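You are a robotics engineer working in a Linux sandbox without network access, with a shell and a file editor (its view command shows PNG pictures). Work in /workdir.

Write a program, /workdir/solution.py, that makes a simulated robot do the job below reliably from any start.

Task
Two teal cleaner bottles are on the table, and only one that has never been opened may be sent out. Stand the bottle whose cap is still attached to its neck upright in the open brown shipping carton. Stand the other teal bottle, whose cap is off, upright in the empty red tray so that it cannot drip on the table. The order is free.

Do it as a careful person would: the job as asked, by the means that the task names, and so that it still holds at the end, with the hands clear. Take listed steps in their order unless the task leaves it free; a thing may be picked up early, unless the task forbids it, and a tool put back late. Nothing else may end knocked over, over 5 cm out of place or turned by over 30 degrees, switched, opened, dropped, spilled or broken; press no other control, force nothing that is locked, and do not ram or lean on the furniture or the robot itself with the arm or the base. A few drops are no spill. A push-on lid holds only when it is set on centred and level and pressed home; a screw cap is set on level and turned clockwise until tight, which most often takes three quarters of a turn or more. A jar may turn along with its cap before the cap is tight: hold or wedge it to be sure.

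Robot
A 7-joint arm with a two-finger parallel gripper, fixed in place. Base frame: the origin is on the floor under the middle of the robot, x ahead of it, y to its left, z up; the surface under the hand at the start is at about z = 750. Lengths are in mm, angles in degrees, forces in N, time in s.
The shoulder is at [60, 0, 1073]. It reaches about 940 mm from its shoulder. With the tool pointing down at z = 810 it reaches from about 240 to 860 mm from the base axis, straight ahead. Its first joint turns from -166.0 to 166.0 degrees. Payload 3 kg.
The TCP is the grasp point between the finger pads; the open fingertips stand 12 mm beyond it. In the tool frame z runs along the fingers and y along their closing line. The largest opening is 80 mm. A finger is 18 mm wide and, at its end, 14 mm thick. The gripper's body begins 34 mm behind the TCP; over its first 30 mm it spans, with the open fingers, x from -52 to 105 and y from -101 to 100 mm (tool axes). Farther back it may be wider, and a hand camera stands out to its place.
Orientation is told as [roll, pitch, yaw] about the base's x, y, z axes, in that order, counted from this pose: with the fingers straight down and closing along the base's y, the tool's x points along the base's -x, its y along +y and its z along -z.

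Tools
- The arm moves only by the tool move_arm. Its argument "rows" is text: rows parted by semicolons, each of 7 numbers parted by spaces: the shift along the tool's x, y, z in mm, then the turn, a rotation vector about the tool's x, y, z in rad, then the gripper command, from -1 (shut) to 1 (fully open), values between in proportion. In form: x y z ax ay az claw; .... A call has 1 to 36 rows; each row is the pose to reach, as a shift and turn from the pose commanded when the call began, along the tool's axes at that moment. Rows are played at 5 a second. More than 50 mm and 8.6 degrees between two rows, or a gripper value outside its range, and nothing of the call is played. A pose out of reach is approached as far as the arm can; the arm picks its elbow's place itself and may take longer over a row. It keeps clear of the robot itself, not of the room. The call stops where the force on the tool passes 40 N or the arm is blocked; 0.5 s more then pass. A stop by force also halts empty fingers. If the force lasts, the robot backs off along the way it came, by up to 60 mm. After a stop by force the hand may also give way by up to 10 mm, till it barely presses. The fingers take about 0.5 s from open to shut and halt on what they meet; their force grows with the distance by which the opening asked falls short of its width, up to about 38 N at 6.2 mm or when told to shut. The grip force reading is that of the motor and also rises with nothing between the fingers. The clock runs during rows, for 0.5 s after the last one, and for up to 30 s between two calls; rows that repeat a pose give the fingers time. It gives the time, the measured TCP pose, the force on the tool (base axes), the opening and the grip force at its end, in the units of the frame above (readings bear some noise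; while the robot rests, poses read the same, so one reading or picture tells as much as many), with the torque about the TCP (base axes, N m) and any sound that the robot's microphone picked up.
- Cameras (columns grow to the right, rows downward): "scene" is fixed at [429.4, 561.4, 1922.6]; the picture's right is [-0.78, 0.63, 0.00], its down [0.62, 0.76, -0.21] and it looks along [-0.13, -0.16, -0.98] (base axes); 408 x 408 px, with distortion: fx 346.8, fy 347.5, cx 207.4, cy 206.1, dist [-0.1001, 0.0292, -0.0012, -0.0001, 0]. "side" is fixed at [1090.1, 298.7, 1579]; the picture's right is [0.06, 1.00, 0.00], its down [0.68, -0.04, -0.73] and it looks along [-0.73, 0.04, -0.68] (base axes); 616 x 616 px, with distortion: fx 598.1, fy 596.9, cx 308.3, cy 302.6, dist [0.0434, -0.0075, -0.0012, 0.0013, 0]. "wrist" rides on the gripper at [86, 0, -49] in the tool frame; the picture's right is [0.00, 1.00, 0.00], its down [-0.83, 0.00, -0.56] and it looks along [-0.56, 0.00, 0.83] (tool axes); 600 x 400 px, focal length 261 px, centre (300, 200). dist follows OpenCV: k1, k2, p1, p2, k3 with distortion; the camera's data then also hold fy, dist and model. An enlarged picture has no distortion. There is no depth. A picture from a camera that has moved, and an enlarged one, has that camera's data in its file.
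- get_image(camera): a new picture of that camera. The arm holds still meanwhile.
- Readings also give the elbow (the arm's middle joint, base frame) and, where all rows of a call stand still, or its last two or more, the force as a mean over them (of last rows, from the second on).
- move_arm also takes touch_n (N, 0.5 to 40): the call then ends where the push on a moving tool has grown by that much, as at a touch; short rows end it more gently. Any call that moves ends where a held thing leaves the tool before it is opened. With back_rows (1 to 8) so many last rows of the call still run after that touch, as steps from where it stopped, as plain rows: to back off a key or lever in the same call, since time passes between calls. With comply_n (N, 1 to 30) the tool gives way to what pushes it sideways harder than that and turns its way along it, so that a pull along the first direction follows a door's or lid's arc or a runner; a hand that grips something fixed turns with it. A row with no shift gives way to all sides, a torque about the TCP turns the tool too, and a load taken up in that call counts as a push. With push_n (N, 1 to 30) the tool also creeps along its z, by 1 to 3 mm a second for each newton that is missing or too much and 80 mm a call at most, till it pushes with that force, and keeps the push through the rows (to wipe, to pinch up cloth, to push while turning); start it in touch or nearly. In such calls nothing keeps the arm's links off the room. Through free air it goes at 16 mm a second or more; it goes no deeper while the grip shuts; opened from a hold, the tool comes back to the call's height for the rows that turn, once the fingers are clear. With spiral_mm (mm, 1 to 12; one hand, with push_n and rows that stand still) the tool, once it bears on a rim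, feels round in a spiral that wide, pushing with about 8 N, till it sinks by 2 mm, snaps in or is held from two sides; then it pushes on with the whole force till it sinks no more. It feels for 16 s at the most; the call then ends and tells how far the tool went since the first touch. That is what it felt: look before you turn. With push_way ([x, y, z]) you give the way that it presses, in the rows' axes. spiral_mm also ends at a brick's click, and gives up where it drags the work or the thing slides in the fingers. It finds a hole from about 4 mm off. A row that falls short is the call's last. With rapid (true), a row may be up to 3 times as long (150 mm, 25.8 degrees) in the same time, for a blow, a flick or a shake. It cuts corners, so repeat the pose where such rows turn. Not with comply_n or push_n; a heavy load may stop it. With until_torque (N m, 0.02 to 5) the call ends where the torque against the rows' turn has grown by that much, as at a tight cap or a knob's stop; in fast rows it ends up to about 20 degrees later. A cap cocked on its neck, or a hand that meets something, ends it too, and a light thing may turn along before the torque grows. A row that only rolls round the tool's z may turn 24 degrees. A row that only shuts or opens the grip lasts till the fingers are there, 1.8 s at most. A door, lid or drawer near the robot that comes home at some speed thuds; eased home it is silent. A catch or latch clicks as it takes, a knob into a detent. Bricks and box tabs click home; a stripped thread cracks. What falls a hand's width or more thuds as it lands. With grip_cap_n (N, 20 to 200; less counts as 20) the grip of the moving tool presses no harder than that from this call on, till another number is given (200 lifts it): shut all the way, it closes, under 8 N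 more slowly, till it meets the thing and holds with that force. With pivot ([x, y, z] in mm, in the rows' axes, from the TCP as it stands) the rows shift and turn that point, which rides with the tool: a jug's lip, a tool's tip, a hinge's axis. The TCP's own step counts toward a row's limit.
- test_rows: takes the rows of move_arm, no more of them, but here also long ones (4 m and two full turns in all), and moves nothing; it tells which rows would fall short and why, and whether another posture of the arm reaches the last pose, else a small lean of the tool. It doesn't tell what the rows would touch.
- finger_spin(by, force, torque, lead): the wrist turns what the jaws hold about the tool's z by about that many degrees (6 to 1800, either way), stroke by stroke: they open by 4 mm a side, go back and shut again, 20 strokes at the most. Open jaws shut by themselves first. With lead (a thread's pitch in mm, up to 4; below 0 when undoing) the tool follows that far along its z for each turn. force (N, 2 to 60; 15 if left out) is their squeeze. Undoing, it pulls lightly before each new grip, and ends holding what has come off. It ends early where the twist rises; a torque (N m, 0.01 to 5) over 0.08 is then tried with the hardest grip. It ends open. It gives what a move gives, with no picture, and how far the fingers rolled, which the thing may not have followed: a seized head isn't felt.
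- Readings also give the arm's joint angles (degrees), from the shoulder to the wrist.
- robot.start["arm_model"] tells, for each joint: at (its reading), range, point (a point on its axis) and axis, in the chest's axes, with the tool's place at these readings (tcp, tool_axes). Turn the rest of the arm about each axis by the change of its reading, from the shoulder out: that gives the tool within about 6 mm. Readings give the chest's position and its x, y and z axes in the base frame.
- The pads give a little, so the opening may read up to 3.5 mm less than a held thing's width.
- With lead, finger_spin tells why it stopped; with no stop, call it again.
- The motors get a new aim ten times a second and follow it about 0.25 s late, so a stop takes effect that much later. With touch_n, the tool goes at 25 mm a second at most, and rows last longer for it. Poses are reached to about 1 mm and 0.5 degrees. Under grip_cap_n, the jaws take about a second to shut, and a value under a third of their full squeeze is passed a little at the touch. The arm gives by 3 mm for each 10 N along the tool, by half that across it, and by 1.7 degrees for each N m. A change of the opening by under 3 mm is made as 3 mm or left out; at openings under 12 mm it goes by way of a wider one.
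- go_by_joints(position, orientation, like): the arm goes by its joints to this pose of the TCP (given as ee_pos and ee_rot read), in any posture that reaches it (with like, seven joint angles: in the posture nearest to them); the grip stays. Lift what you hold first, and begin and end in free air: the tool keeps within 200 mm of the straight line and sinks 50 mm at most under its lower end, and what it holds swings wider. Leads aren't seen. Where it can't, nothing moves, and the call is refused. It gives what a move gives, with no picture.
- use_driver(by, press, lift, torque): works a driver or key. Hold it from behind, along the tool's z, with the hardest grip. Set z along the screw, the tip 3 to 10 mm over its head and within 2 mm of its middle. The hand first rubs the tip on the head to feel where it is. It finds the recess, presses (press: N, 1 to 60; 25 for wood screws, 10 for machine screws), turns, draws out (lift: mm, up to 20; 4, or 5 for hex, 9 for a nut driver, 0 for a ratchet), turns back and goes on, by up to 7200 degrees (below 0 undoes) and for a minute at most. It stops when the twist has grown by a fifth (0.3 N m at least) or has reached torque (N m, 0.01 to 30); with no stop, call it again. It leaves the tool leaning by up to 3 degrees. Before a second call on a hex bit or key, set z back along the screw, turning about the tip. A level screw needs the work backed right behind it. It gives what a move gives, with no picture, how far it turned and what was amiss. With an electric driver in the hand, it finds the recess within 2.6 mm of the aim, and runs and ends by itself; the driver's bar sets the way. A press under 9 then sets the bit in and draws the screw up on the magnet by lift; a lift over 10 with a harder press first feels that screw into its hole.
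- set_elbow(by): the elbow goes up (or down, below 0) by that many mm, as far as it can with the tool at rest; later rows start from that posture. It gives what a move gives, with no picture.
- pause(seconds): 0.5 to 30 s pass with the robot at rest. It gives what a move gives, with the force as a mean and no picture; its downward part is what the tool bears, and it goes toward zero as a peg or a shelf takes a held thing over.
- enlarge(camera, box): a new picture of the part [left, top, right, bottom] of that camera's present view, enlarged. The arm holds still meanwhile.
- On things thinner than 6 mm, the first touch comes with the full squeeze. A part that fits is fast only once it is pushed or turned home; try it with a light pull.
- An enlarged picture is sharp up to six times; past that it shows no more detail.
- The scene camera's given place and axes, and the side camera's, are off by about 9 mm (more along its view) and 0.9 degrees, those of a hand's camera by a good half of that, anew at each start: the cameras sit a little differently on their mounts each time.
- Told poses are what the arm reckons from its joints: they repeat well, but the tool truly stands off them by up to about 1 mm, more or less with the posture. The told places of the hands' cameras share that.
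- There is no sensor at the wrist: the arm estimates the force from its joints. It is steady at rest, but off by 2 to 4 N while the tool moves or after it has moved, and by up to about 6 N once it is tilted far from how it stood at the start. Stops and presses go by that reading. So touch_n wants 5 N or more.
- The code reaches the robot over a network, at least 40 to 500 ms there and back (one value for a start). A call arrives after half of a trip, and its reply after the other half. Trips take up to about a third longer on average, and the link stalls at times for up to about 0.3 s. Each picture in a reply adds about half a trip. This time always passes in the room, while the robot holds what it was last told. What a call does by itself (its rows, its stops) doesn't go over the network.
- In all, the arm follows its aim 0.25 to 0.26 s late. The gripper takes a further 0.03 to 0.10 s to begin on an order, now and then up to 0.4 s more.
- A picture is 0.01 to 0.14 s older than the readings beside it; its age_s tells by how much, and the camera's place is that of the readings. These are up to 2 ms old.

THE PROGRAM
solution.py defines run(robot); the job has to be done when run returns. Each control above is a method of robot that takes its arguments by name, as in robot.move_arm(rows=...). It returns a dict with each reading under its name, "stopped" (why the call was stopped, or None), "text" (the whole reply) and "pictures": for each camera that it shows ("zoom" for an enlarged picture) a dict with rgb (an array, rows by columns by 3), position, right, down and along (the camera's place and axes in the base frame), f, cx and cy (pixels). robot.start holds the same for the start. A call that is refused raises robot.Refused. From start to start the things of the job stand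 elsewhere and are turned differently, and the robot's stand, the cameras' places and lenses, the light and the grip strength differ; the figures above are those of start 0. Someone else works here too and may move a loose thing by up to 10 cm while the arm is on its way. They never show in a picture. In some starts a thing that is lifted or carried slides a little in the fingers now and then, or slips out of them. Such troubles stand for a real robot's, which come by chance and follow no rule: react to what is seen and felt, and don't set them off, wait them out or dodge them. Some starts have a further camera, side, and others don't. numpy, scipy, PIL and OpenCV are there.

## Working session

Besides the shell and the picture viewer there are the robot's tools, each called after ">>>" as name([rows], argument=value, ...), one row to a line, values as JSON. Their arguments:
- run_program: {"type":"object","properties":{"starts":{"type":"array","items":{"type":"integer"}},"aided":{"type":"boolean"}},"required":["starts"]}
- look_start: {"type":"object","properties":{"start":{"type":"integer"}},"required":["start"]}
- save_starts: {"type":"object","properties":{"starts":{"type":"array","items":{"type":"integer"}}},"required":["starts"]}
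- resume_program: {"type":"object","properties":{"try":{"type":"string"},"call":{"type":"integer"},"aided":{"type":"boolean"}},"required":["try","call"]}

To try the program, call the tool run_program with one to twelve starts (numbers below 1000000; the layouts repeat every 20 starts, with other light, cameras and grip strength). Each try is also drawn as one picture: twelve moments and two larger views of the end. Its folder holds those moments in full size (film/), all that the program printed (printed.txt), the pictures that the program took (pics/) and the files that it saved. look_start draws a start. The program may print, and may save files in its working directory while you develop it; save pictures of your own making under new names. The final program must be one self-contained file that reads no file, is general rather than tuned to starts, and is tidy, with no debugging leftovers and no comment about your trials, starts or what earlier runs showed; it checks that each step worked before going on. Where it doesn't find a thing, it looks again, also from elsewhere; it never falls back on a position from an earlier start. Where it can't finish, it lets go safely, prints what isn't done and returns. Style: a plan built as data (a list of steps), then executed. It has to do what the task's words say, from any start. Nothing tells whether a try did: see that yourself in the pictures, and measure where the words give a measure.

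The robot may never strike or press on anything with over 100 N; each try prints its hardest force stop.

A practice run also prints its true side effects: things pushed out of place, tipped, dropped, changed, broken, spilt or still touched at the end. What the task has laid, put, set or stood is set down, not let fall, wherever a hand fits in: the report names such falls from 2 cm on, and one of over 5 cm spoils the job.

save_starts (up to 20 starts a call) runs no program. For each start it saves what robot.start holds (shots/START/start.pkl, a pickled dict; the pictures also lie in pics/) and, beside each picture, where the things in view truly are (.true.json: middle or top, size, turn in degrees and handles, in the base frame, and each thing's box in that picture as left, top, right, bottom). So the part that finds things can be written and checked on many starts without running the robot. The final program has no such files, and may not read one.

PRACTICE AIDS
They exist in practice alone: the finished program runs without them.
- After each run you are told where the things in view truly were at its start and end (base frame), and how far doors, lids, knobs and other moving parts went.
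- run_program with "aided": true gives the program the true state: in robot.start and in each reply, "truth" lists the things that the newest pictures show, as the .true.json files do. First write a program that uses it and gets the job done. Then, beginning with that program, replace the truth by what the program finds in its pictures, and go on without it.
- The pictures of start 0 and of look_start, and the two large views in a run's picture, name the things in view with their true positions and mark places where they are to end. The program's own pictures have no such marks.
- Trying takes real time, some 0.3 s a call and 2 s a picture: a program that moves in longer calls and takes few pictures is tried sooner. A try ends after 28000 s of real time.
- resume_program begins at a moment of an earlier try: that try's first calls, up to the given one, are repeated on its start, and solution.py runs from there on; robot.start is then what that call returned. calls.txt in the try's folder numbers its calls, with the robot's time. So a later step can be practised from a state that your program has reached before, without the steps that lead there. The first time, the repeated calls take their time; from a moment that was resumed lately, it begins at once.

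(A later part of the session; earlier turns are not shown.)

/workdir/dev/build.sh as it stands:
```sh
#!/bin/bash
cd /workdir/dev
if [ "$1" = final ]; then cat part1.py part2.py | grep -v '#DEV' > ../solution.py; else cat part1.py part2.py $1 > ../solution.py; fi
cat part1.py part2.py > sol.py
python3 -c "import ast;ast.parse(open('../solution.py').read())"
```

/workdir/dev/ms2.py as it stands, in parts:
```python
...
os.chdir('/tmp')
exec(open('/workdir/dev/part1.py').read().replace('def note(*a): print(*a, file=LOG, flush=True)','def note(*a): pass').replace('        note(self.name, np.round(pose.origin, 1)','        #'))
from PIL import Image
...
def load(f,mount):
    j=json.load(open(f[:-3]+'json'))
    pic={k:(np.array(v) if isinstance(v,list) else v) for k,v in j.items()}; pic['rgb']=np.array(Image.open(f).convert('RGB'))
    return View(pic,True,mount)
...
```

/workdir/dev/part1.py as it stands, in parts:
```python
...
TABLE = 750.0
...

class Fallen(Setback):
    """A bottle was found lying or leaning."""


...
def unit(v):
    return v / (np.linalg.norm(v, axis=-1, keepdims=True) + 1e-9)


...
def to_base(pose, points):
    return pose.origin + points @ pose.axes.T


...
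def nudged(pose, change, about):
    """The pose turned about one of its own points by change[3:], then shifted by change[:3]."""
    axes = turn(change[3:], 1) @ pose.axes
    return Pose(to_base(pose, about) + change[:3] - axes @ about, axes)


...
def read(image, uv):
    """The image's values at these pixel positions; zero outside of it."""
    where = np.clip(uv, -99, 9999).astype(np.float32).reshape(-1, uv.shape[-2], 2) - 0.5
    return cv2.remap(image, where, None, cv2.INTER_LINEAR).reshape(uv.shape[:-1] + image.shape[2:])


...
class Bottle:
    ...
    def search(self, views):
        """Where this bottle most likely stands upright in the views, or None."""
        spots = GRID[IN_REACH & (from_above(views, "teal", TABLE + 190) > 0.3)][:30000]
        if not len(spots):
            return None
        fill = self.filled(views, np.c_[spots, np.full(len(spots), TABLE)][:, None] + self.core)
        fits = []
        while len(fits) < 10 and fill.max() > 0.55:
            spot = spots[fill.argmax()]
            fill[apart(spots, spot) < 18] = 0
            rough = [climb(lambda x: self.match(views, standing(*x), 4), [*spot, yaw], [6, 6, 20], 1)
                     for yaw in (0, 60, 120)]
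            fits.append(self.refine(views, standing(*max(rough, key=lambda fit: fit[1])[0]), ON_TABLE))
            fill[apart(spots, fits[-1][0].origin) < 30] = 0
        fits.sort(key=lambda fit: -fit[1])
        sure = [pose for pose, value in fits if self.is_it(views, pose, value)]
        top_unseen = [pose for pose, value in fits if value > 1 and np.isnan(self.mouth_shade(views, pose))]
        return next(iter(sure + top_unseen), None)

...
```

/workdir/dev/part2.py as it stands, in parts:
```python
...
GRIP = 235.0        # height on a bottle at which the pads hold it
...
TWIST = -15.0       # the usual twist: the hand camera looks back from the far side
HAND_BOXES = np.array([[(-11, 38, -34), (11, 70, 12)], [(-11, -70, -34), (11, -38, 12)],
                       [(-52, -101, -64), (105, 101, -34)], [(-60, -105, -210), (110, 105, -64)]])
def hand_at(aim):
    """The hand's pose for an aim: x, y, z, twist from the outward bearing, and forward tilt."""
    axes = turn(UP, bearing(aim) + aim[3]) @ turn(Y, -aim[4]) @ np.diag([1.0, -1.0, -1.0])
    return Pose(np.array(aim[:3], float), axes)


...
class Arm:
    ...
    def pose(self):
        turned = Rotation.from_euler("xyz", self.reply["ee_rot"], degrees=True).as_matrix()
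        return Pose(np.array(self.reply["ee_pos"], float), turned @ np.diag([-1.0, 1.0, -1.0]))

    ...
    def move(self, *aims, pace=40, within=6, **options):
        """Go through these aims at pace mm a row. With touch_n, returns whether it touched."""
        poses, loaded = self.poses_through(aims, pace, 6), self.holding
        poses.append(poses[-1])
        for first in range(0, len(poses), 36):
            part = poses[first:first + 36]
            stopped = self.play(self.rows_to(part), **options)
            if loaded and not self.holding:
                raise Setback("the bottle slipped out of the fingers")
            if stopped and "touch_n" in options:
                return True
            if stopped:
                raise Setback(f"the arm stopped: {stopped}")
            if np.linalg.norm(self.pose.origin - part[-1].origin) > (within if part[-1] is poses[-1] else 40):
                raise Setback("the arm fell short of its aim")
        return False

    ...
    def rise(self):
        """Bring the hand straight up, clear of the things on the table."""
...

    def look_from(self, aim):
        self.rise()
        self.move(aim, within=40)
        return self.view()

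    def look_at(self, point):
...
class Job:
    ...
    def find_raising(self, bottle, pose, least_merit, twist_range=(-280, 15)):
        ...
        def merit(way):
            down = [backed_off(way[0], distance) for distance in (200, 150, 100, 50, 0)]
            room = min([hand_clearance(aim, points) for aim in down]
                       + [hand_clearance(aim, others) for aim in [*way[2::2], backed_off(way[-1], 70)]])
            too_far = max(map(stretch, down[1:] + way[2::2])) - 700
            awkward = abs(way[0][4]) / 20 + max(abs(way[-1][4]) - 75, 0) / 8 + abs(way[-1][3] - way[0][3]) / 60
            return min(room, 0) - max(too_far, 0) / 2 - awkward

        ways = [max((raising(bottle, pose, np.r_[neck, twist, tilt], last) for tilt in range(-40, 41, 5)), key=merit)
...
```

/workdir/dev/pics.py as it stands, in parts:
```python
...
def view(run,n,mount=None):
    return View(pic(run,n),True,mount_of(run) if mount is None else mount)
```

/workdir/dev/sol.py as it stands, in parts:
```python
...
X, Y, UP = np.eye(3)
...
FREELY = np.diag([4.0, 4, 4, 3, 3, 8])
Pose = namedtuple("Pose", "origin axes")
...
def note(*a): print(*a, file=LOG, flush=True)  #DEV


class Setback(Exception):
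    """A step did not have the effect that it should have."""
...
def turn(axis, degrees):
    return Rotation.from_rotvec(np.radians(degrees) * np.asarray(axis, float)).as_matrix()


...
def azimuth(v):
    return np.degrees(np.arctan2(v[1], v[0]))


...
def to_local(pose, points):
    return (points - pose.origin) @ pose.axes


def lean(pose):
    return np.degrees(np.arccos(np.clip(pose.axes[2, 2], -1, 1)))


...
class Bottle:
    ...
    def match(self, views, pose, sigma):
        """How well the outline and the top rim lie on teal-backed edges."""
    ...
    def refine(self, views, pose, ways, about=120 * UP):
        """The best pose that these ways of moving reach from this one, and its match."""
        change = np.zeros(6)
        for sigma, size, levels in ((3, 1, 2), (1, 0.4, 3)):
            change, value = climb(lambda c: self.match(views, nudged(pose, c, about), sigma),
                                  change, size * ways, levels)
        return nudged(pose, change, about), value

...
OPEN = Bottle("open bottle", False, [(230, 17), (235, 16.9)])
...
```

View /tmp/t.png

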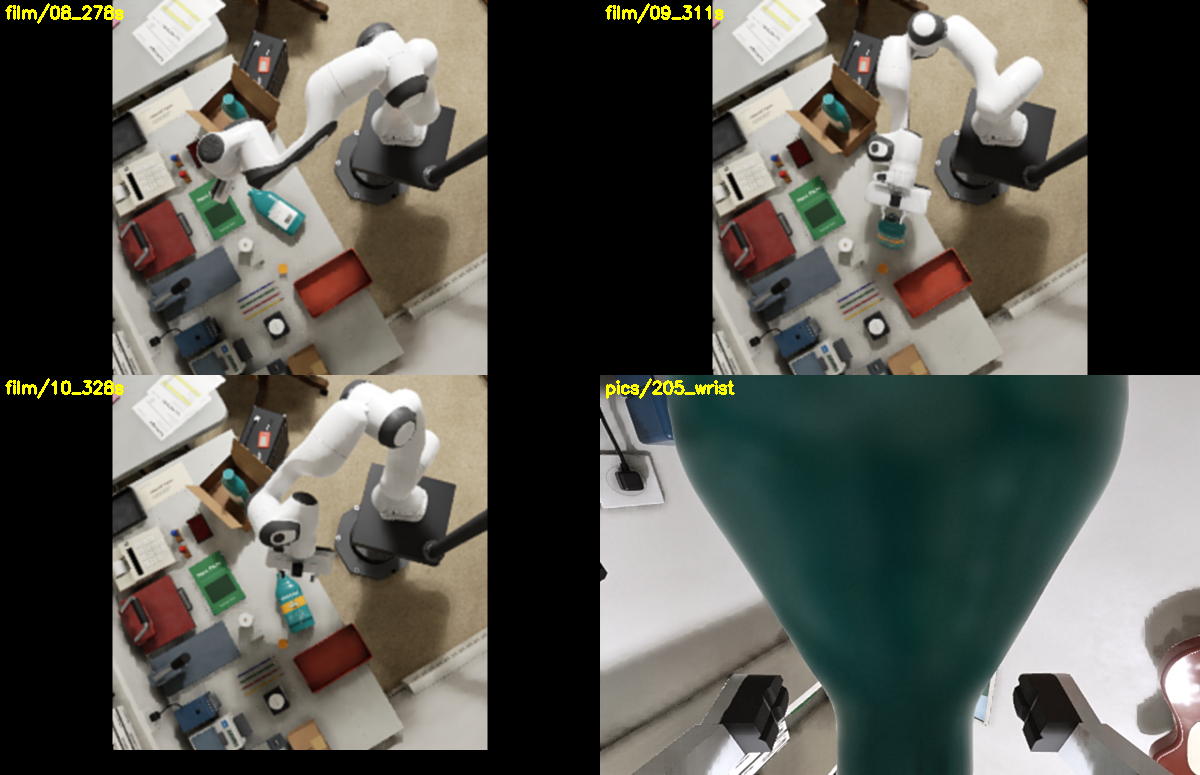

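```bash
cd /workdir/dev; cat pics.py; grep -n "get_image" ../runs/070_start11/calls.txt | tail -5; cat ../runs/070_start11/pics/205_wrist.json; grep -l "stand_up" ../runs/*/log.txt
```

```text
import json,re,numpy as np,cv2
from sol import *
def mount_of(run):
    for l in open(f'../runs/{run}/log.txt'):
        if l.startswith('mount'): return np.array(l[l.index('[')+1:l.index(']')].split(),float)
def pic(run,n,cam='wrist'):
    j=json.load(open(f'../runs/{run}/pics/{n:03d}_{cam}.json'))
    j['rgb']=cv2.imread(f'../runs/{run}/pics/{n:03d}_{cam}.png')[...,::-1].copy()
    return j
def view(run,n,mount=None):
    return View(pic(run,n),True,mount_of(run) if mount is None else mount)
144:144 262.5 s get_image
146:146 265.4 s get_image
152:152 281.9 s get_image
156:156 285.9 s get_image
169:169 320.7 s get_image
{"position": [315.2, 445.8, 901.7], "right": [-0.9761, -0.2177, 0.0027], "down": [0.0877, -0.3816, 0.9202], "along": [-0.1992, 0.8983, 0.3914], "f": 260.8, "cx": 300.0, "cy": 200.0, "age_s": 0.056}../runs/038_start3/log.txt
../runs/041_start3/log.txt
../runs/044_start3/log.txt
../runs/045_start1/log.txt
../runs/046_start5/log.txt
../runs/047_start6/log.txt
../runs/048_start9/log.txt
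../runs/052_start1/log.txt
../runs/053_start5/log.txt
../runs/054_start9/log.txt
../runs/056_start5/log.txt
../runs/062_start9/log.txt
../runs/063_start35/log.txt
../runs/064_start21/log.txt
../runs/065_start12/log.txt
../runs/067_start11/log.txt
../runs/070_start11/log.txt
```

```bash
cd /workdir/dev; for r in 046_start5 047_start6 048_start9 052_start1 053_start5 054_start9 056_start5 062_start9 063_start35 064_start21 065_start12 067_start11 070_start11; do echo "#### $r"; grep -B6 -A10 "== stand_up" ../runs/$r/log.txt | grep -v "test \|upright" | cut -c1-150; done | head -230
```

```text
#### 046_start5
fallen grip [698. 171. 785. -54. -15.] -1.1 611 [ 519.  325. 1000.  -35.   75.]
   278.5 [712.5, 159.9, 859.2, -54.0, -15.1] F [0.9, 0.3, 0.4] w 15.1 3  
   281.4 [703.1, 167.0, 812.6, -54.3, -15.1] F [2.2, -0.4, 1.0] w 15.1 11  
   282.9 [703.1, 167.0, 812.6, -54.3, -15.1] F [2.2, -0.5, 1.0] w 50.2 3  
   285.0 [698.8, 171.1, 784.4, -54.3, -15.1] F [1.6, 0.1, -1.0] w 50.2 7  
   286.7 [698.7, 172.0, 784.6, -54.4, -14.9] F [1.8, 1.0, -0.3] w 33.6 4  
== stand_up ['open bottle', 'red tray']
   293.6 [518.0, 324.0, 999.8, -34.9, 74.4] F [-0.2, 3.3, -3.8] w 33.6 31  
raised [542. 327. 889.] 10.9 1.17 [ -0.  -2. 237.] []
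   295.7 [518.1, 323.9, 999.2, -34.9, 64.2] F [0.3, 3.5, -3.8] w 33.6 3  
raised [521. 327. 887.] 1.8 1.14 [ -0.  -2. 237.] []
   298.5 [518.4, 324.5, 987.2, -34.9, 63.8] F [0.5, 3.5, -0.2] w 33.6 10 stopped in row 7: the force on the tool changed by as much as was aske 
== let_go ['open bottle', 'red tray']
   300.2 [518.3, 324.5, 987.3, -34.9, 63.8] F [0.5, 3.2, -0.4] w 39.6 4  
   301.6 [518.2, 324.5, 987.3, -35.0, 63.8] F [0.5, 3.1, -0.6] w 79.7 2  
let go [ -8.1  14.1 -11.3] 0.37
   303.4 [518.2, 324.5, 987.3, -34.9, 63.8] F [0.5, 3.2, -0.5] w 43.7 3  
#### 047_start6
fallen grip [ 347.  398.  786. -114.  -10.] -1.5 399 [246. 612. 999. -90.  80.]
   185.7 [353.2, 387.4, 856.2, -114.1, -9.8] F [-0.9, -0.6, -0.2] w 14.8 3  
   188.3 [349.3, 394.3, 813.1, -114.9, -10.1] F [-0.3, 0.3, 0.7] w 14.8 10  
   189.8 [349.4, 395.1, 813.2, -114.6, -10.1] F [-0.5, -0.2, 0.4] w 50.0 3  
   191.9 [347.6, 397.5, 785.3, -114.4, -10.1] F [-0.8, 0.4, 0.7] w 50.0 7  
   193.5 [347.5, 397.4, 785.4, -114.4, -9.8] F [-1.2, 0.3, 1.1] w 33.6 4  
== stand_up ['open bottle', 'red tray']
   200.3 [247.0, 612.4, 1000.5, -90.0, 79.3] F [-1.8, 0.9, -1.4] w 33.6 31  
raised [266. 597. 893.] 12.8 0.83 [ -1.   0. 234.] []
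   202.2 [246.8, 612.2, 1000.2, -90.1, 67.4] F [-2.3, -0.5, -1.8] w 33.6 3  
raised [249. 593. 884.] 9.0 1.04 [  2.  -2. 242.] []
   204.8 [247.9, 612.5, 988.4, -90.1, 67.4] F [-2.2, -0.5, 0.3] w 33.6 9 stopped in row 7: the force on the tool changed by as much as was aske 
== let_go ['open bottle', 'red tray']
   206.4 [246.8, 612.8, 988.4, -90.1, 67.4] F [-2.4, -0.4, -0.3] w 39.6 4  
   207.7 [246.8, 612.8, 988.4, -90.1, 67.4] F [-2.6, -0.4, -0.3] w 79.6 2  
let go [ 0.5  2.6 10. ] 0.56
   209.8 [185.2, 631.2, 1015.7, -90.3, 67.3] F [-1.6, 0.3, -0.6] w 79.6 6  
--
fallen grip [456. 549. 793. -70. -15.] -1.1 614 [223. 596. 999. -90.  74.]
   239.3 [472.5, 544.2, 865.3, -69.3, -14.8] F [-1.0, -1.3, -0.9] w 14.8 3  
   242.1 [463.1, 547.1, 820.6, -69.7, -15.2] F [-1.1, -0.3, 0.0] w 14.8 11  
   243.6 [463.1, 547.0, 820.6, -69.7, -15.2] F [-1.1, -0.3, 0.1] w 49.6 3  
   245.6 [455.7, 549.2, 792.5, -69.7, -15.2] F [-1.0, -1.0, 0.6] w 49.6 7  
   247.3 [455.8, 549.2, 792.7, -69.8, -15.2] F [-1.0, -1.1, 0.7] w 33.6 4  
== stand_up ['open bottle', 'red tray']
   254.6 [222.4, 595.2, 998.6, -89.8, 74.3] F [-1.5, 0.6, -1.6] w 33.2 30  
raised [249. 585. 893.] 13.4 0.64 [ -1.  -2. 234.] []
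   256.7 [222.8, 595.2, 998.4, -89.8, 61.7] F [-2.7, -0.4, -2.1] w 33.2 4  
raised [231. 590. 887.] 4.3 0.65 [ -0.  -2. 236.] []
   258.2 [222.2, 595.5, 999.4, -89.9, 57.0] F [-1.8, -0.2, -2.7] w 33.2 2  
raised [218. 594. 883.] 7.7 1.11 [ -4. -11. 240.] []
   260.0 [222.2, 595.7, 999.2, -89.9, 64.7] F [-1.5, 0.2, -1.8] w 33.2 3  
raised [254. 591. 884.] 10.2 1.12 [ -4. -10. 243.] []
   261.8 [222.6, 595.4, 998.9, -89.9, 54.8] F [-1.1, 0.3, -2.3] w 33.2 3  
--
fallen grip [457. 543. 786. -69. -15.] -1.1 611 [228. 606. 999. -90.  74.]
   307.1 [474.1, 538.9, 854.7, -69.2, -15.1] F [-0.9, -1.2, -0.4] w 14.8 3  
   309.7 [464.1, 541.1, 812.9, -69.4, -15.1] F [0.7, -0.5, -0.2] w 14.8 10  
   311.2 [464.1, 541.1, 812.9, -69.4, -15.1] F [0.9, -0.7, -0.1] w 49.6 3  
   313.2 [455.8, 543.0, 785.4, -69.0, -15.2] F [-0.4, -1.1, -0.8] w 49.6 7  
   314.9 [455.9, 542.9, 785.5, -69.1, -15.2] F [-0.1, -1.1, -0.8] w 34.0 4  
== stand_up ['open bottle', 'red tray']
   321.5 [227.9, 605.3, 998.2, -90.1, 74.3] F [-2.5, 0.8, -1.1] w 33.6 30  
raised [261. 598. 892.] 16.6 1.02 [ -1.  -2. 235.] []
   323.5 [228.0, 605.3, 998.5, -90.3, 58.2] F [-1.1, 1.2, -2.8] w 33.6 4  
raised [232. 606. 884.] 1.3 1.24 [ -1.  -3. 239.] []
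   326.2 [229.0, 605.1, 984.9, -90.2, 57.9] F [-1.5, 0.3, 0.3] w 33.6 9 stopped in row 8: the force on the tool changed by as much as was aske 
== let_go ['open bottle', 'red tray']
   327.6 [228.3, 605.4, 985.2, -90.1, 58.1] F [-2.2, 1.2, 0.3] w 39.6 4  
   328.9 [228.2, 605.4, 985.2, -90.1, 58.1] F [-2.1, 1.4, 0.3] w 79.6 2  
let go [1.8 5.  3.3] 0.49
   331.0 [170.3, 620.9, 1022.5, -90.1, 58.0] F [-1.9, 0.6, -0.1] w 79.6 6  
--
fallen grip [428. 550. 794. -69. -15.] -1.1 598 [194. 584. 999. -90.  72.]
   359.6 [445.9, 545.3, 862.4, -69.3, -14.8] F [-0.2, 0.7, 0.2] w 14.8 3  
   362.2 [434.5, 548.3, 821.1, -69.3, -15.3] F [-0.2, 0.3, -0.3] w 14.8 10  
   363.7 [434.6, 548.2, 821.0, -69.4, -15.3] F [-0.7, 0.2, -0.6] w 50.0 3  
   365.7 [427.5, 549.3, 793.9, -69.4, -14.8] F [-1.0, 0.0, -1.5] w 50.0 7  
   367.4 [427.6, 549.2, 794.1, -69.4, -14.8] F [-0.8, -0.1, -1.5] w 33.2 4  
== stand_up ['open bottle', 'red tray']
   374.4 [193.2, 583.5, 999.6, -90.2, 72.5] F [-1.9, 0.6, -2.3] w 32.8 29  
raised [224. 577. 894.] 14.3 0.65 [ -0.  -5. 234.] []
   376.4 [193.5, 583.7, 999.6, -90.1, 58.2] F [-3.1, -0.1, -2.5] w 32.8 4  
raised [207. 579. 891.] 5.1 0.66 [ -0.  -5. 234.] []
   377.9 [194.0, 583.9, 999.3, -90.5, 53.3] F [-1.4, 0.1, -2.1] w 32.8 2  
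raised [186. 589. 899.] 9.6 0.76 [ -1.  -8. 224.] []
   379.7 [194.4, 583.7, 999.8, -90.3, 62.6] F [-1.8, 0.5, -2.1] w 32.8 3  
raised [219. 574. 901.] 10.1 0.77 [ -1.  -9. 226.] []
   381.6 [194.3, 583.8, 999.1, -90.2, 53.0] F [-2.0, 0.8, -1.5] w 32.8 3  
--
fallen grip [436. 549. 790. -68. -15.] -1.1 605 [203. 587. 999. -90.  73.]
   425.6 [454.5, 544.8, 857.3, -68.0, -15.2] F [-1.1, -0.6, -0.7] w 15.2 3  
   428.2 [443.0, 548.0, 816.0, -68.0, -15.2] F [0.3, -0.1, -1.2] w 15.2 10  
   429.6 [442.7, 548.2, 816.1, -67.7, -14.9] F [0.2, 0.0, -1.3] w 50.0 3  
   431.7 [436.3, 549.6, 790.2, -67.6, -15.0] F [-0.3, 0.2, -0.4] w 50.0 7  
   433.3 [436.4, 549.6, 790.3, -67.7, -15.0] F [-0.1, 0.4, -0.5] w 33.6 4  
== stand_up ['open bottle', 'red tray']
   440.0 [202.6, 587.0, 999.1, -90.2, 73.1] F [-2.6, -0.7, -2.0] w 33.6 30  
raised [240. 577. 892.] 17.1 1.04 [ -1.  -6. 238.] []
   441.9 [202.8, 587.1, 998.7, -90.4, 56.6] F [-1.8, 1.2, -2.8] w 33.6 4  
raised [210. 585. 886.] 0.8 1.0 [ -1.  -6. 237.] []
   444.5 [204.0, 587.0, 984.9, -90.2, 56.5] F [-1.9, 2.1, 0.8] w 33.6 9 stopped in row 7: the force on the tool changed by as much as was aske 
== let_go ['open bottle', 'red tray']
   446.2 [202.9, 587.5, 984.9, -90.4, 56.5] F [-1.9, 2.1, 0.0] w 39.6 4  
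   447.6 [202.9, 587.5, 984.8, -90.4, 56.5] F [-1.8, 1.9, 0.1] w 79.6 2  
let go [6.8 2.4 9.8] 0.45
   449.7 [146.7, 601.2, 1023.1, -90.1, 56.4] F [-1.1, 0.1, -1.1] w 79.6 6  
--
fallen grip [391. 544. 789. -71. -15.] -1.1 573 [162. 601. 999. -90.  73.]
   503.1 [409.2, 539.3, 859.3, -71.3, -14.7] F [-1.9, -0.8, -1.1] w 14.8 3  
   505.8 [398.0, 542.7, 816.2, -71.3, -15.2] F [0.5, 0.1, -1.1] w 14.8 10  
   507.2 [397.9, 542.7, 816.1, -71.3, -15.2] F [0.4, 0.2, -1.0] w 49.6 3  
   509.2 [391.1, 543.2, 789.5, -71.2, -14.8] F [-0.7, -0.5, -1.4] w 49.6 7  
   510.9 [391.0, 543.3, 789.8, -71.3, -14.8] F [-0.9, -0.5, -1.4] w 33.6 4  
== stand_up ['open bottle', 'red tray']
   518.2 [161.1, 600.6, 998.6, -90.0, 73.1] F [-1.9, 0.2, -1.4] w 33.6 30  
raised [199. 596. 889.] 15.9 1.0 [ -1.  -7. 240.] []
   520.2 [161.3, 600.6, 998.7, -90.1, 57.9] F [-1.4, 0.1, -2.8] w 33.6 4  
raised [171. 601. 883.] 2.1 0.93 [ -1.  -6. 240.] []
   523.0 [161.9, 600.3, 985.6, -90.0, 57.6] F [-2.3, -0.6, -0.1] w 33.6 9 stopped in row 8: the force on the tool changed by as much as was aske 
== let_go ['open bottle', 'red tray']
   524.6 [161.1, 600.7, 985.3, -90.1, 57.6] F [-2.4, -0.4, -0.2] w 39.6 4  
   525.8 [161.1, 600.8, 985.3, -90.1, 57.6] F [-2.6, -0.2, 0.0] w 79.6 2  
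let go [-1.   4.5 -1.2] 0.48
   528.0 [102.9, 609.8, 1023.3, -90.2, 57.5] F [-0.9, -0.3, 0.1] w 79.6 6  
--
fallen grip [350. 536. 792. -78. -15.] -1.0 540 [118. 585. 999. -90.  73.]
   556.8 [368.2, 530.6, 859.8, -78.0, -14.9] F [-0.2, -0.1, -0.3] w 14.8 3  
   559.4 [356.2, 534.7, 818.5, -78.2, -14.9] F [0.0, -0.6, -0.9] w 14.8 10  
   560.8 [356.2, 534.7, 818.5, -78.2, -14.9] F [-0.1, -0.6, -0.6] w 49.6 3  
   562.9 [349.9, 536.6, 791.8, -77.8, -14.9] F [-0.5, -1.3, -1.6] w 49.6 7  
   564.5 [349.9, 536.6, 791.8, -77.8, -14.9] F [-0.5, -1.5, -1.6] w 33.6 4  
== stand_up ['open bottle', 'red tray']
   571.7 [118.6, 585.7, 1000.4, -90.2, 73.1] F [-1.5, -0.5, -2.2] w 33.6 30  
raised [147. 581. 895.] 13.9 0.63 [ -0.  -2. 234.] []
   573.7 [118.9, 586.2, 1000.1, -90.2, 59.5] F [-2.6, 0.6, -1.6] w 33.6 4  
raised [133. 582. 895.] 6.8 0.63 [ -1.  -2. 230.] []
   575.5 [119.1, 585.5, 1000.2, -90.2, 52.8] F [-1.2, 0.6, -2.5] w 33.2 3  
raised [104. 591. 888.] 13.6 1.08 [  1. -11. 237.] []
   577.5 [118.8, 585.9, 1000.5, -90.2, 65.8] F [-1.8, -0.3, -2.3] w 33.2 4  
raised [151. 581. 888.] 11.6 1.11 [  2.  -9. 241.] []
   579.3 [119.1, 585.6, 1000.1, -90.1, 54.6] F [-1.0, 0.1, -2.9] w 33.2 3  
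#### 048_start9
fallen grip [487. 642. 785. -21.   0.] -2.1 688 [302. 494. 999. -35.  90.]
   196.8 [487.9, 641.8, 855.9, -20.7, -0.0] F [2.1, -1.6, 2.2] w 15.2 3  
   199.4 [487.4, 642.6, 813.5, -20.8, 0.1] F [-0.1, -1.1, 1.3] w 15.2 10  
   200.8 [487.4, 642.5, 813.6, -20.8, 0.1] F [0.1, -1.2, 1.4] w 50.2 3  
   202.8 [487.6, 642.4, 788.8, -20.8, 0.1] F [3.8, -4.6, 9.4] w 49.8 7  
   204.4 [486.4, 642.3, 785.8, -21.2, 0.1] F [1.6, -0.4, 1.7] w 33.4 4  
== stand_up ['open bottle', 'red tray']
   212.0 [303.1, 494.4, 999.4, -35.0, 89.1] F [-3.6, -1.5, -0.5] w 33.4 30  
raised [351. 507. 896.] 24.2 0.87 [  0.  -3. 239.] []
   214.1 [303.0, 494.8, 999.3, -34.8, 66.8] F [-2.9, -1.0, -2.2] w 33.4 5  
raised [310. 489. 888.] 4.8 0.87 [  1.  -2. 236.] []
   217.1 [303.3, 495.3, 979.8, -34.8, 66.9] F [-2.5, -0.7, -0.2] w 33.4 10 stopped in row 9: the force on the tool changed by as much as was aske 
== let_go ['open bottle', 'red tray']
   218.7 [302.7, 494.0, 979.7, -34.8, 66.9] F [-3.2, -0.7, 0.4] w 40.3 4  
   219.9 [302.7, 494.0, 979.7, -34.8, 66.9] F [-3.2, -0.7, 0.3] w 80.2 2  
let go [ 7.1 -5.8  3.3] 0.36
   222.0 [246.3, 463.6, 1007.9, -35.1, 67.0] F [-4.1, -2.5, 0.9] w 80.2 6  
--
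   252.0 [468.2, 596.1, 853.4, -23.8, -10.2] F [2.9, -1.2, 1.9] w 14.8 3  
   257.9 [463.0, 592.8, 819.0, -175.5, 6.8] F [2.3, -0.1, 1.9] w 14.8 26  
   259.7 [461.1, 592.0, 812.5, -203.8, 10.2] F [4.2, 0.0, 2.5] w 14.8 6  
   261.1 [461.1, 592.0, 812.5, -203.8, 10.2] F [4.2, 0.1, 2.3] w 49.8 3  
   263.1 [458.0, 590.7, 784.8, -204.0, 9.8] F [3.1, 1.2, 1.8] w 49.8 7  
   264.7 [457.9, 590.8, 784.8, -204.1, 9.8] F [2.5, 1.3, 1.8] w 33.8 4  
== stand_up ['open bottle', 'red tray']
   273.6 [263.5, 453.4, 1003.0, -214.9, -79.8] F [-4.2, 0.0, -0.2] w 33.4 30  
raised [256. 453. 887.] 6.5 0.27 [  2.  -7. 240.] []
   276.4 [262.8, 453.9, 986.1, -215.0, -80.3] F [-2.8, -1.4, 0.6] w 33.4 11 stopped in row 8: the force on the tool changed by as much as was aske 
== let_go ['open bottle', 'red tray']
   278.0 [263.6, 453.1, 986.3, -215.0, -80.4] F [-3.5, -0.6, 1.5] w 40.7 4  
   279.2 [263.6, 453.1, 986.3, -215.0, -80.4] F [-3.5, -0.7, 1.3] w 80.2 2  
let go [ 1.9  3.1 -3.7] 0.2
   281.2 [203.9, 417.8, 997.4, -214.8, -80.2] F [-3.6, -2.1, 2.9] w 80.2 6  
== locate ['open bottle', 'red tray']
   285.0 [204.1, 418.2, 1130.0, -215.1, -10.1] F [0.6, -1.4, 4.2] w 80.2 16  
#### 052_start1
fallen grip [ 651.  447.  784. -235.    0.] -4.6 658 [ 429.  523. 1002. -216.  -92.]
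   124.2 [647.3, 449.3, 850.5, -234.2, -5.2] F [-0.6, 1.8, 2.6] w 15.4 3  
   126.9 [650.7, 446.9, 811.8, -234.8, 0.0] F [0.8, 1.2, 0.2] w 15.4 9  
   128.4 [650.8, 446.9, 811.8, -234.8, 0.0] F [0.8, 0.9, 0.2] w 50.4 3  
   130.4 [650.9, 447.2, 783.3, -234.8, 0.0] F [-1.0, 1.0, 2.6] w 50.4 7  
   132.1 [650.9, 447.2, 783.5, -234.7, -0.0] F [-1.0, 0.9, 2.7] w 35.2 4  
== stand_up ['open bottle', 'red tray']
   141.5 [430.6, 522.9, 1003.0, -216.1, -91.5] F [-0.2, -3.6, -1.2] w 34.0 36  
   143.8 [430.5, 523.2, 985.3, -216.6, -91.0] F [2.6, -4.6, -2.0] w 34.0 13  ['out of reach, approached as far as the arm can: row 8 (row 8: joint 5, 
   145.4 [428.8, 525.2, 982.7, -216.8, -90.8] F [-0.4, -3.7, 1.4] w 34.0 7 stopped in row 5: the force on the tool changed by as much as was aske ['ou
== let_go ['open bottle', 'red tray']
   146.9 [428.4, 526.2, 981.5, -217.4, -90.1] F [-0.2, -3.3, 1.1] w 40.0 4  
   148.2 [428.4, 526.2, 981.5, -217.5, -90.1] F [-0.3, -3.2, 0.9] w 80.0 2  
let go [-3.5  1.2 14.2] 0.29
   150.6 [361.6, 505.2, 983.0, -217.4, -89.6] F [-0.6, -2.8, 1.6] w 80.0 6  
== locate ['open bottle', 'red tray']
   152.8 [361.0, 504.2, 1049.2, -217.1, -50.4] F [0.1, -0.8, -0.3] w 80.0 8  
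#### 053_start5
fallen grip [ 537.   14.  987. -110.    0.] -0.4 408 [ 509.  -74. 1014.  -86.  -30.]
   169.4 [538.8, 12.3, 1056.0, -109.5, -0.0] F [-0.1, 0.3, -0.5] w 15.1 3  
   171.9 [537.7, 14.5, 1016.7, -109.7, -0.0] F [0.8, 1.0, 1.5] w 15.1 9  
   173.4 [537.7, 14.4, 1016.8, -109.7, -0.0] F [0.7, 1.0, 1.5] w 54.0 3  
   175.6 [537.4, 14.3, 987.6, -109.7, -0.0] F [1.1, 0.7, 0.3] w 54.0 7  
   177.3 [537.1, 14.2, 987.7, -109.7, -0.1] F [2.4, 1.0, 0.1] w 38.9 4  
== stand_up ['capped bottle', 'brown carton']
   181.0 [508.6, -73.6, 1013.4, -86.7, -29.7] F [0.6, 0.0, -3.6] w 38.9 15  
   185.0 [508.9, -74.1, 973.9, -86.6, -29.7] F [0.9, 1.9, -1.3] w 38.9 15 stopped in row 15: the force on the tool changed by as much as was ask 
== let_go ['capped bottle', 'brown carton']
   186.7 [509.0, -74.0, 973.9, -86.6, -29.7] F [0.4, 1.6, 0.8] w 43.9 4  ['heard: thud']
   188.0 [509.0, -74.0, 973.9, -86.6, -29.7] F [0.4, 1.7, 0.8] w 79.9 2  
let go [ -1.8  10.1 -11.7] 0.05
   190.3 [505.1, -108.8, 1034.7, -86.4, -29.9] F [0.8, 1.9, -0.8] w 79.9 6  
== locate ['capped bottle', 'brown carton']
   191.6 [505.6, -109.5, 1049.7, -86.4, -20.0] F [0.9, 0.9, -1.2] w 79.9 3  
   193.1 [504.2, -108.5, 1129.6, -86.6, -10.1] F [0.9, 1.4, -1.1] w 79.9 4  
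--
fallen grip [695. 174. 783. -55. -15.] -1.0 608 [506. 312. 995. -38.  75.]
   262.1 [709.0, 161.5, 851.7, -55.6, -14.9] F [0.8, 0.3, -0.5] w 14.9 3  
   264.8 [701.2, 168.7, 810.2, -55.3, -14.9] F [1.6, 2.0, -1.0] w 14.9 10  
   266.2 [701.4, 169.5, 810.2, -55.4, -14.9] F [0.7, 0.5, -0.5] w 49.9 3  
   268.4 [694.8, 173.0, 783.0, -55.3, -14.9] F [0.0, 1.1, 0.4] w 49.9 7  
   270.1 [694.8, 172.9, 783.2, -55.2, -14.9] F [-0.2, 0.6, 0.5] w 34.6 4  
== stand_up ['open bottle', 'red tray']
   278.9 [506.7, 312.0, 995.9, -37.8, 74.6] F [-0.6, 3.1, -3.1] w 34.3 36  
   279.8 [505.9, 312.0, 994.2, -38.5, 75.2] F [-0.9, 3.9, -3.9] w 34.3 1  
   281.9 [506.6, 312.3, 982.9, -38.4, 75.4] F [0.3, 3.5, -1.9] w 34.3 10 stopped in row 7: the force on the tool changed by as much as was aske 
== let_go ['open bottle', 'red tray']
   283.4 [506.4, 311.9, 982.9, -38.4, 75.4] F [-0.1, 4.0, -0.8] w 40.3 4  
   284.7 [506.4, 311.9, 982.9, -38.4, 75.4] F [-0.1, 3.9, -0.8] w 79.9 2  
let go [ 4.8 12.8 10. ] 0.52
   287.0 [437.9, 316.2, 1000.6, -38.7, 75.3] F [0.2, 2.0, -1.1] w 79.9 6  
== locate ['open bottle', 'red tray']
```

```bash
cd /workdir/dev; cat > /tmp/hang.py <<'E'
import sys; sys.path.insert(0,'/workdir/dev')
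from pics import *
v=view('070_start11',205)
hand=hand_at(np.array([300.9,509.8,976.1,-142.1,-78.7]))
across=hand.axes[:,1]
for a in range(-35,36,5):
    axes=turn(across,a)@turn(UP,azimuth(across))
    best=None
    for g in (222,227,232,237):
        p=Pose(hand.origin-axes@(g*UP),axes)
        val=OPEN.match([v],p,3)
        if best is None or val>best[0]: best=(round(val,2),g)
    pp,vv=OPEN.refine([v],Pose(hand.origin-axes@(best[1]*UP),axes),FREELY/2,about=GRIP*UP)
    print(a,best,'->',round(lean(pp),1),round(azimuth(pp.axes[:,2])),round(vv,2),np.round(to_local(pp,hand.origin)))
print('finger dir',azimuth(hand.axes[:,2]))
E
python3 /tmp/hang.py; grep -h "^fallen \[" ../runs/0[567]*/log.txt | awk '{print $(NF-2)}' | sort -n | uniq -c
```

```text
-35 (np.float64(0.2), 222) -> 33.0 -76 0.29 [ -1.  -2. 221.]
-30 (np.float64(0.24), 222) -> 29.6 -78 0.26 [  0.  -2. 221.]
-25 (np.float64(0.29), 222) -> 20.3 -79 0.34 [ -0.  -5. 228.]
-20 (np.float64(0.31), 222) -> 19.4 -77 0.31 [ -0.  -1. 224.]
-15 (np.float64(0.32), 227) -> 15.0 -77 0.33 [ -0.  -1. 227.]
-10 (np.float64(0.24), 227) -> 12.9 -80 0.3 [ -0.  -1. 228.]
-5 (np.float64(0.23), 232) -> 8.1 -86 0.27 [  0.   2. 230.]
0 (np.float64(0.2), 237) -> 2.3 -50 0.23 [  0.   0. 238.]
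5 (np.float64(0.14), 237) -> 5.0 121 0.22 [ -1.   2. 238.]
10 (np.float64(0.07), 237) -> 6.2 79 0.21 [  0.   4. 237.]
15 (np.float64(0.15), 222) -> 14.9 102 0.16 [ -0.  -1. 219.]
20 (np.float64(0.15), 222) -> 24.9 122 0.36 [ -3.   2. 221.]
25 (np.float64(0.37), 227) -> 28.0 105 0.54 [ -2.   1. 226.]
30 (0.0, 222) -> 30.0 103 0.0 [  0.   0. 222.]
35 (0.0, 222) -> 35.0 103 0.0 [  0.   0. 222.]
finger dir 102.60747403879631
      3 30
      2 50
      4 51
      2 52
      2 81
      1 83
      2 86
      7 87
     17 88
     22 89
     23 90
     10 91
      8 92
      1 93
      2 94
      2 95
      1 96
```

```bash
cd /workdir/dev; python3 - <<'E'
import pickle
s=pickle.load(open('../shots/0/start.pkl','rb'))
print([k for k in s]); print({k:v for k,v in s.items() if 'joint' in k})
E
python3 - <<'E'
import re
p=open('/workdir/dev/part1.py').read()
old='''            return None
        return Pose(pose.origin + max(TABLE - to_base(pose, self.rings)[..., 2].min(), 0) * UP, pose.axes)
'''
new='''            return None
        if lean(pose) > 70:
            foot_in_air = to_base(pose, self.rings[0])[:, 2].min() - TABLE
            down = np.degrees(foot_in_air / self.top) * unit(np.cross(pose.axes[:, 2], UP))
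            pose = nudged(pose, np.r_[0, 0, 0, down], self.top * UP)
        return Pose(pose.origin + max(TABLE - to_base(pose, self.rings)[..., 2].min(), 0) * UP, pose.axes)
'''
assert old in p
p=p.replace(old,new)
old='''class Fallen(Setback):'''
new='''class FellShort(Setback):
    """The arm did not get to where it was sent."""


class Fallen(Setback):'''
p=p.replace(old,new)
open('/workdir/dev/part1.py','w').write(p)
E
```

```text
['stopped', 'text', 'time_s', 'ee_pos', 'ee_rot', 'wrist_force', 'moment', 'width', 'gripper_force', 'joint angles', 'elbow', 'chest position', 'chest axes', 'pictures', 'arm_model']
{'joint angles': [45.8, -9.8, 0.1, 127.9, 0.0, 61.9, 46.0]}
```

```bash
cd /workdir/dev; python3 - <<'E'
p=open('/workdir/dev/part2.py').read()
old='''                raise Setback("the arm fell short of its aim")'''
new='''                raise FellShort("the arm fell short of its aim")'''
assert old in p
p=p.replace(old,new)
old='''    def look_from(self, aim):
        self.rise()
        self.move(aim, within=40)
        return self.view()
'''
new='''    def unwind(self, aim):
        """Go to this aim by the joints, into a posture like the first one."""
        origin, axes = hand_at(aim)
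        angles = Rotation.from_matrix(axes @ TOOL_DOWN).as_euler("xyz", degrees=True)
        self.reply = self.robot.go_by_joints(position=origin.tolist(), orientation=angles.tolist(),
                                             like=self.robot.start["joint angles"])
        note("   unwind", np.round(self.aim), self.reply["joint angles"], self.reply["stopped"])  #DEV

    def look_from(self, aim):
        try:
            self.rise()
            self.move(aim, within=40)
        except FellShort:
            self.unwind(aim)
        return self.view()
'''
assert old in p
p=p.replace(old,new)
p=p.replace('''turned @ np.diag([-1.0, 1.0, -1.0]))''','''turned @ TOOL_DOWN)''')
p=p.replace('''HAND_BOXES = np.array(''','''TOOL_DOWN = np.diag([-1.0, 1.0, -1.0])
HAND_BOXES = np.array(''')
open('/workdir/dev/part2.py','w').write(p)
E
./build.sh; grep -n "172\|173\|174" ../runs/070_start11/calls.txt
```

```text
172:172 326.6 s move_arm
173:173 327.7 s move_arm
174:174 328.8 s move_arm
```

>>> resume_program(try="runs/029_start11", call=76)

```text
start 11: the program ran to its end; ended at 371 s after 118 calls; force stops 0; side effects: none; picture: runs/071_start11/film.png
truly, at the start (base frame, mm): cleaner bottle middle [274.0, 548.0, 874.0], turned -151.0 degrees; shipping carton top [640.0, 161.0, 752.0], turned -27.0 degrees; cleaner bottle middle [354.0, 479.0, 874.0], turned 64.0 degrees; outgoing post tray top [124.0, 670.0, 752.0], turned 46.0 degrees; lid middle [274.0, 548.0, 989.0], turned -151.0 degrees; shipping carton back flap middle [689.0, 255.0, 891.0], turned to 115.0 degrees (shut 0.0, open 130.0); shipping carton front flap middle [591.0, 66.0, 891.0], turned to 115.0 degrees (shut 0.0, open 130.0); shipping carton middle [640.0, 161.0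, 800.0], turned -27.0 degrees; paper roll middle [474.0, 622.0, 778.0], turned -135.0 degrees; report middle [629.0, 516.0, 760.0], turned -133.0 degrees; report middle [629.0, 516.0, 753.0], turned -135.0 degrees
truly, at the end (base frame, mm): cleaner bottle middle [639.0, 159.0, 877.0], turned 156.0 degrees; shipping carton top [640.0, 161.0, 752.0], turned -27.0 degrees; cleaner bottle middle [124.0, 665.0, 878.0], turned -146.0 degrees; lid middle [639.0, 159.0, 993.0], turned 156.0 degrees; shipping carton front flap middle [591.0, 66.0, 891.0], turned to 115.0 degrees (shut 0.0, open 130.0); shipping carton back flap middle [689.0, 255.0, 891.0], turned to 115.0 degrees (shut 0.0, open 130.0); shipping carton middle [640.0, 161.0, 800.0], turned -27.0 degrees
truly, parts that move: shipping carton back flap turns from 0 (shut) to 130 (open) degrees: 115 at the start, 115 to 115 on the way, 115 at the end; shipping carton front flap turns from 0 (shut) to 130 (open) degrees: 115 at the start, 115 to 115 on the way, 115 at the end; adding machine total key slides from 0 (shut) to 3 (open) mm: -0 at the start, -0 to -0 on the way, -0 at the end; adding machine zero key slides from 0 (shut) to 3 (open) mm: -0 at the start, -0 to -0 on the way, -0 at the end; adding machine one key slides from 0 (shut) to 3 (open) mm: -0 at the start, -0 to -0 on the way, -0 at the end; postal scale tare key slides from 0 (shut) to 3 (open) mm: -0 at the start, -0 to -0 on the way, -0 at the end
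locate: the open bottle has fallen over
grasp_fallen: the neck of the fallen open bottle cannot be reached
locate: the open bottle has fallen over
Both bottles stand where they belong.
```

```bash
cd /workdir; grep -n "== pull_clear" runs/071_start11/log.txt; awk '/== pull_clear/{f=1} f' runs/071_start11/log.txt | grep -v "match\|upright" | cut -c1-200 | tail -95 | head -75
```

```text
67:== pull_clear ['open bottle', 'red tray']
fallen grip [ 503.  404.  791. -249.   15.] -1.3 539 [ 286.  489.  994. -219.  -74.]
  test 17 would fall short: row 16, 17 (row 16: the arm would meet the robot's body; short by 30.0 mm and 12.0 degrees; 
fallen grip [503. 404. 791. -69.   0.] -2.1 517 [286. 491. 994. -93.  89.]
  test 8 every row is in reach
fallen grip [ 530.  391.  791. -246.   10.] -1.4 544 [ 313.  476.  994. -219.  -79.]
  test 17 would fall short: row 16, 17 (row 16: the arm would meet the robot's body; short by 42.0 mm and 19.0 degrees; 
fallen grip [ 530.  391.  791. -246.   10.] -2.6 544 [ 315.  475.  994. -145.  -79.]
  test 19 every row is in reach
press [457. 427. 830. -35.   0.] 4.0
   223.8 [456.6, 427.8, 1100.3, -35.0, 0.2] F [-1.8, -1.6, 0.6] w 79.8 7  
   225.8 [456.7, 427.6, 1100.4, -34.9, 0.3] F [-1.7, -1.6, 0.6] w 0.0 3  
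   228.9 [456.0, 426.6, 854.1, -35.3, -0.2] F [-0.9, -0.2, 1.4] w 0.0 11  
   232.6 [456.8, 427.9, 823.8, -34.9, -0.1] F [-0.6, 0.7, 2.9] w 0.0 15 stopped in row 14: the force on the tool changed by as much as was ask 
   238.9 [367.2, 472.0, 823.1, -34.8, -0.1] F [0.6, -0.5, 3.8] w 0.0 27  
   240.7 [367.0, 471.0, 920.8, -34.8, -0.2] F [0.1, 0.2, 1.5] w 0.0 4  
   242.4 [367.1, 471.0, 920.5, -34.8, -0.2] F [0.1, 0.2, 1.5] w 79.8 2  
== locate ['open bottle', 'red tray']
   244.3 [366.6, 470.8, 1050.7, -34.8, -0.2] F [-1.7, 0.2, 0.4] w 79.8 5  
   245.8 [366.5, 471.1, 1130.2, -34.9, -0.2] F [0.4, -0.2, 1.5] w 79.8 3  
   248.8 [121.1, 628.5, 1198.4, -15.3, 22.1] F [-0.9, -0.5, -0.2] w 79.8 10  
red tray [124. 668.  46.] [1.   0.65 0.98]
   252.3 [380.8, 422.3, 1200.0, -14.7, 21.9] F [-1.4, 0.7, 0.5] w 79.8 10  
   256.1 [58.1, 520.1, 1249.3, -15.0, 33.9] F [-1.4, -0.9, 1.6] w 79.8 10  
   259.1 [279.0, 470.8, 1249.6, -15.0, 34.2] F [-1.7, -0.2, 0.1] w 79.8 7  
   262.0 [458.9, 335.2, 1250.5, -14.8, 34.1] F [-3.1, 0.9, 1.1] w 79.8 7  
fallen [418. 451. 787.] 89 -22 1.39
!! the open bottle has fallen over
== grasp_fallen ['open bottle', 'red tray']
fallen grip [ 518.  411.  793. -244.   15.] -1.2 558 [ 297.  483.  994. -218.  -73.]
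  test 17 would fall short: row 16, 17 (row 16: the arm would meet the robot's body; short by 23.0 mm and 10.0 degrees; 
fallen grip [ 518.  411.  793. -244.   15.] -2.4 558 [ 299.  482.  994. -144.  -73.]
  test 19 every row is in reach
   274.7 [513.1, 404.9, 1111.6, -226.1, 2.6] F [-0.5, 0.8, 2.9] w 79.8 36  
   276.4 [517.4, 410.9, 1100.3, -243.8, 0.2] F [-0.5, -0.4, 1.4] w 79.8 4  
   278.4 [561.4, 393.7, 965.7, -243.7, 15.1] F [-0.5, 0.0, 1.7] w 79.8 5  
fallen [419. 451. 785.] 89 -22 1.22
fallen grip [ 520.  411.  791. -244.   15.] -1.2 559 [ 298.  482.  994. -218.  -73.]
  test 6 would fall short: row 5, 6 (row 5: the arm would meet the robot's body; short by 26.0 mm and 8.0 degrees; no c
fallen grip [ 520.  411.  791. -244.   15.] -2.4 559 [ 300.  481.  994. -144.  -73.]
  test 9 every row is in reach
   282.2 [536.7, 403.9, 858.3, -243.4, 14.8] F [0.4, 0.3, 1.5] w 79.8 4  
fallen [421. 452. 779.] 89 -22 1.18
fallen grip [ 521.  412.  784. -244.   15.] -1.4 563 [ 299.  485.  994. -218.  -75.]
  test 7 would fall short: row 6, 7 (row 6: the arm would meet the robot's body; short by 32.0 mm and 10.0 degrees; no 
fallen grip [ 521.  412.  784. -244.   15.] -2.6 563 [ 301.  484.  994. -144.  -75.]
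  test 9 every row is in reach
   286.3 [536.9, 403.8, 858.7, -243.4, 14.8] F [0.4, 0.3, 1.6] w 14.6 3  
   290.8 [528.1, 409.9, 811.3, -243.4, 15.2] F [-0.6, 0.6, 2.4] w 14.6 18  
   292.6 [528.1, 409.9, 811.4, -243.4, 15.2] F [-0.6, 0.6, 2.4] w 49.8 3  
   295.7 [521.2, 412.4, 784.9, -243.6, 14.9] F [-1.4, 0.3, 2.2] w 49.8 11  
   297.6 [521.2, 412.3, 784.8, -243.6, 14.9] F [-1.4, -0.2, 2.3] w 34.2 4  
== stand_up ['open bottle', 'red tray']
   307.5 [292.5, 467.8, 983.9, -153.2, -71.4] F [-3.0, -0.3, -0.6] w 33.9 36  
   309.6 [301.2, 484.4, 994.6, -144.5, -74.7] F [-3.6, -1.1, -2.8] w 33.9 6  
   311.8 [300.6, 484.1, 983.7, -144.5, -74.7] F [-3.3, 0.0, 1.7] w 33.9 10 stopped in row 6: the force on the tool changed by as much as was aske 
== let_go ['open bottle', 'red tray']
   313.7 [301.2, 484.3, 984.2, -144.4, -74.7] F [-3.2, 0.1, 1.1] w 39.8 4  
   315.2 [301.2, 484.3, 984.2, -144.4, -74.7] F [-3.2, 0.1, 1.1] w 79.8 2  
let go [-3.8 -0.  10.7] 0.56
   318.0 [312.2, 417.6, 1002.7, -144.1, -74.6] F [-3.5, 1.4, -0.1] w 79.8 6  
== locate ['open bottle', 'red tray']
   320.3 [312.2, 417.8, 1050.0, -144.1, -42.2] F [-1.9, -0.3, 0.5] w 79.8 7  
   321.5 [312.0, 418.2, 1058.7, -144.2, -38.5] F [-1.0, -0.9, -0.1] w 79.8 7  ['out of reach, approached as far as the arm can: row 1 (row 1: joint 6, 7 at its end (1 is at the shoulder); short by 5.0
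   unwind [ 121.  628. 1200.  -15.   22.] [83.0, 0.1, 2.9, 106.1, -7.6, 53.0, -160.2] None
red tray [124. 668.  46.] [1.   0.61 0.97]
   332.7 [283.3, 449.9, 1199.7, -14.9, 22.1] F [-1.0, 0.7, 0.8] w 79.8 8  
== grasp ['open bottle', 'red tray']
   335.6 [297.2, 495.6, 1049.1, -14.9, -0.2] F [-0.5, -0.1, 1.8] w 79.8 5  
   338.4 [298.1, 496.0, 986.0, -15.4, 0.4] F [-0.1, 0.4, 1.4] w 79.8 6  
   340.4 [298.1, 496.0, 986.0, -15.4, 0.4] F [-0.2, 0.1, 1.3] w 33.9 4  
== lift ['open bottle', 'red tray']
   343.8 [298.3, 496.2, 1060.0, -15.3, 0.4] F [-2.1, -0.7, -1.3] w 33.9 11  
held [-0.4 -1.6  0. ] 0.3 1.28
red tray [121. 670.  47.] [0.63 0.62 0.98]
== carry ['open bottle', 'red tray']
```

```bash
cd /workdir/dev; python3 - <<'E'
p=open('/workdir/dev/part2.py').read()
old='''            awkward = abs(way[0][4]) / 20 + max(abs(way[-1][4]) - 75, 0) / 8 + abs(way[-1][3] - way[0][3]) / 60
            return min(room, 0) - max(too_far, 0) / 2 - awkward
'''
new='''            (twist, tilt), (last_twist, last_tilt) = way[0][3:], way[-1][3:]
            awkward = abs(tilt) / 20 + max(abs(last_tilt) - 75, 0) / 8 + abs(last_twist - twist) / 60 + 2 * (twist < -180)
            return min(room, 0) - max(too_far, 0) / 2 - awkward
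'''
assert old in p
p=p.replace(old,new)
open('/workdir/dev/part2.py','w').write(p)
E
./build.sh
```

```text
(no output)
```

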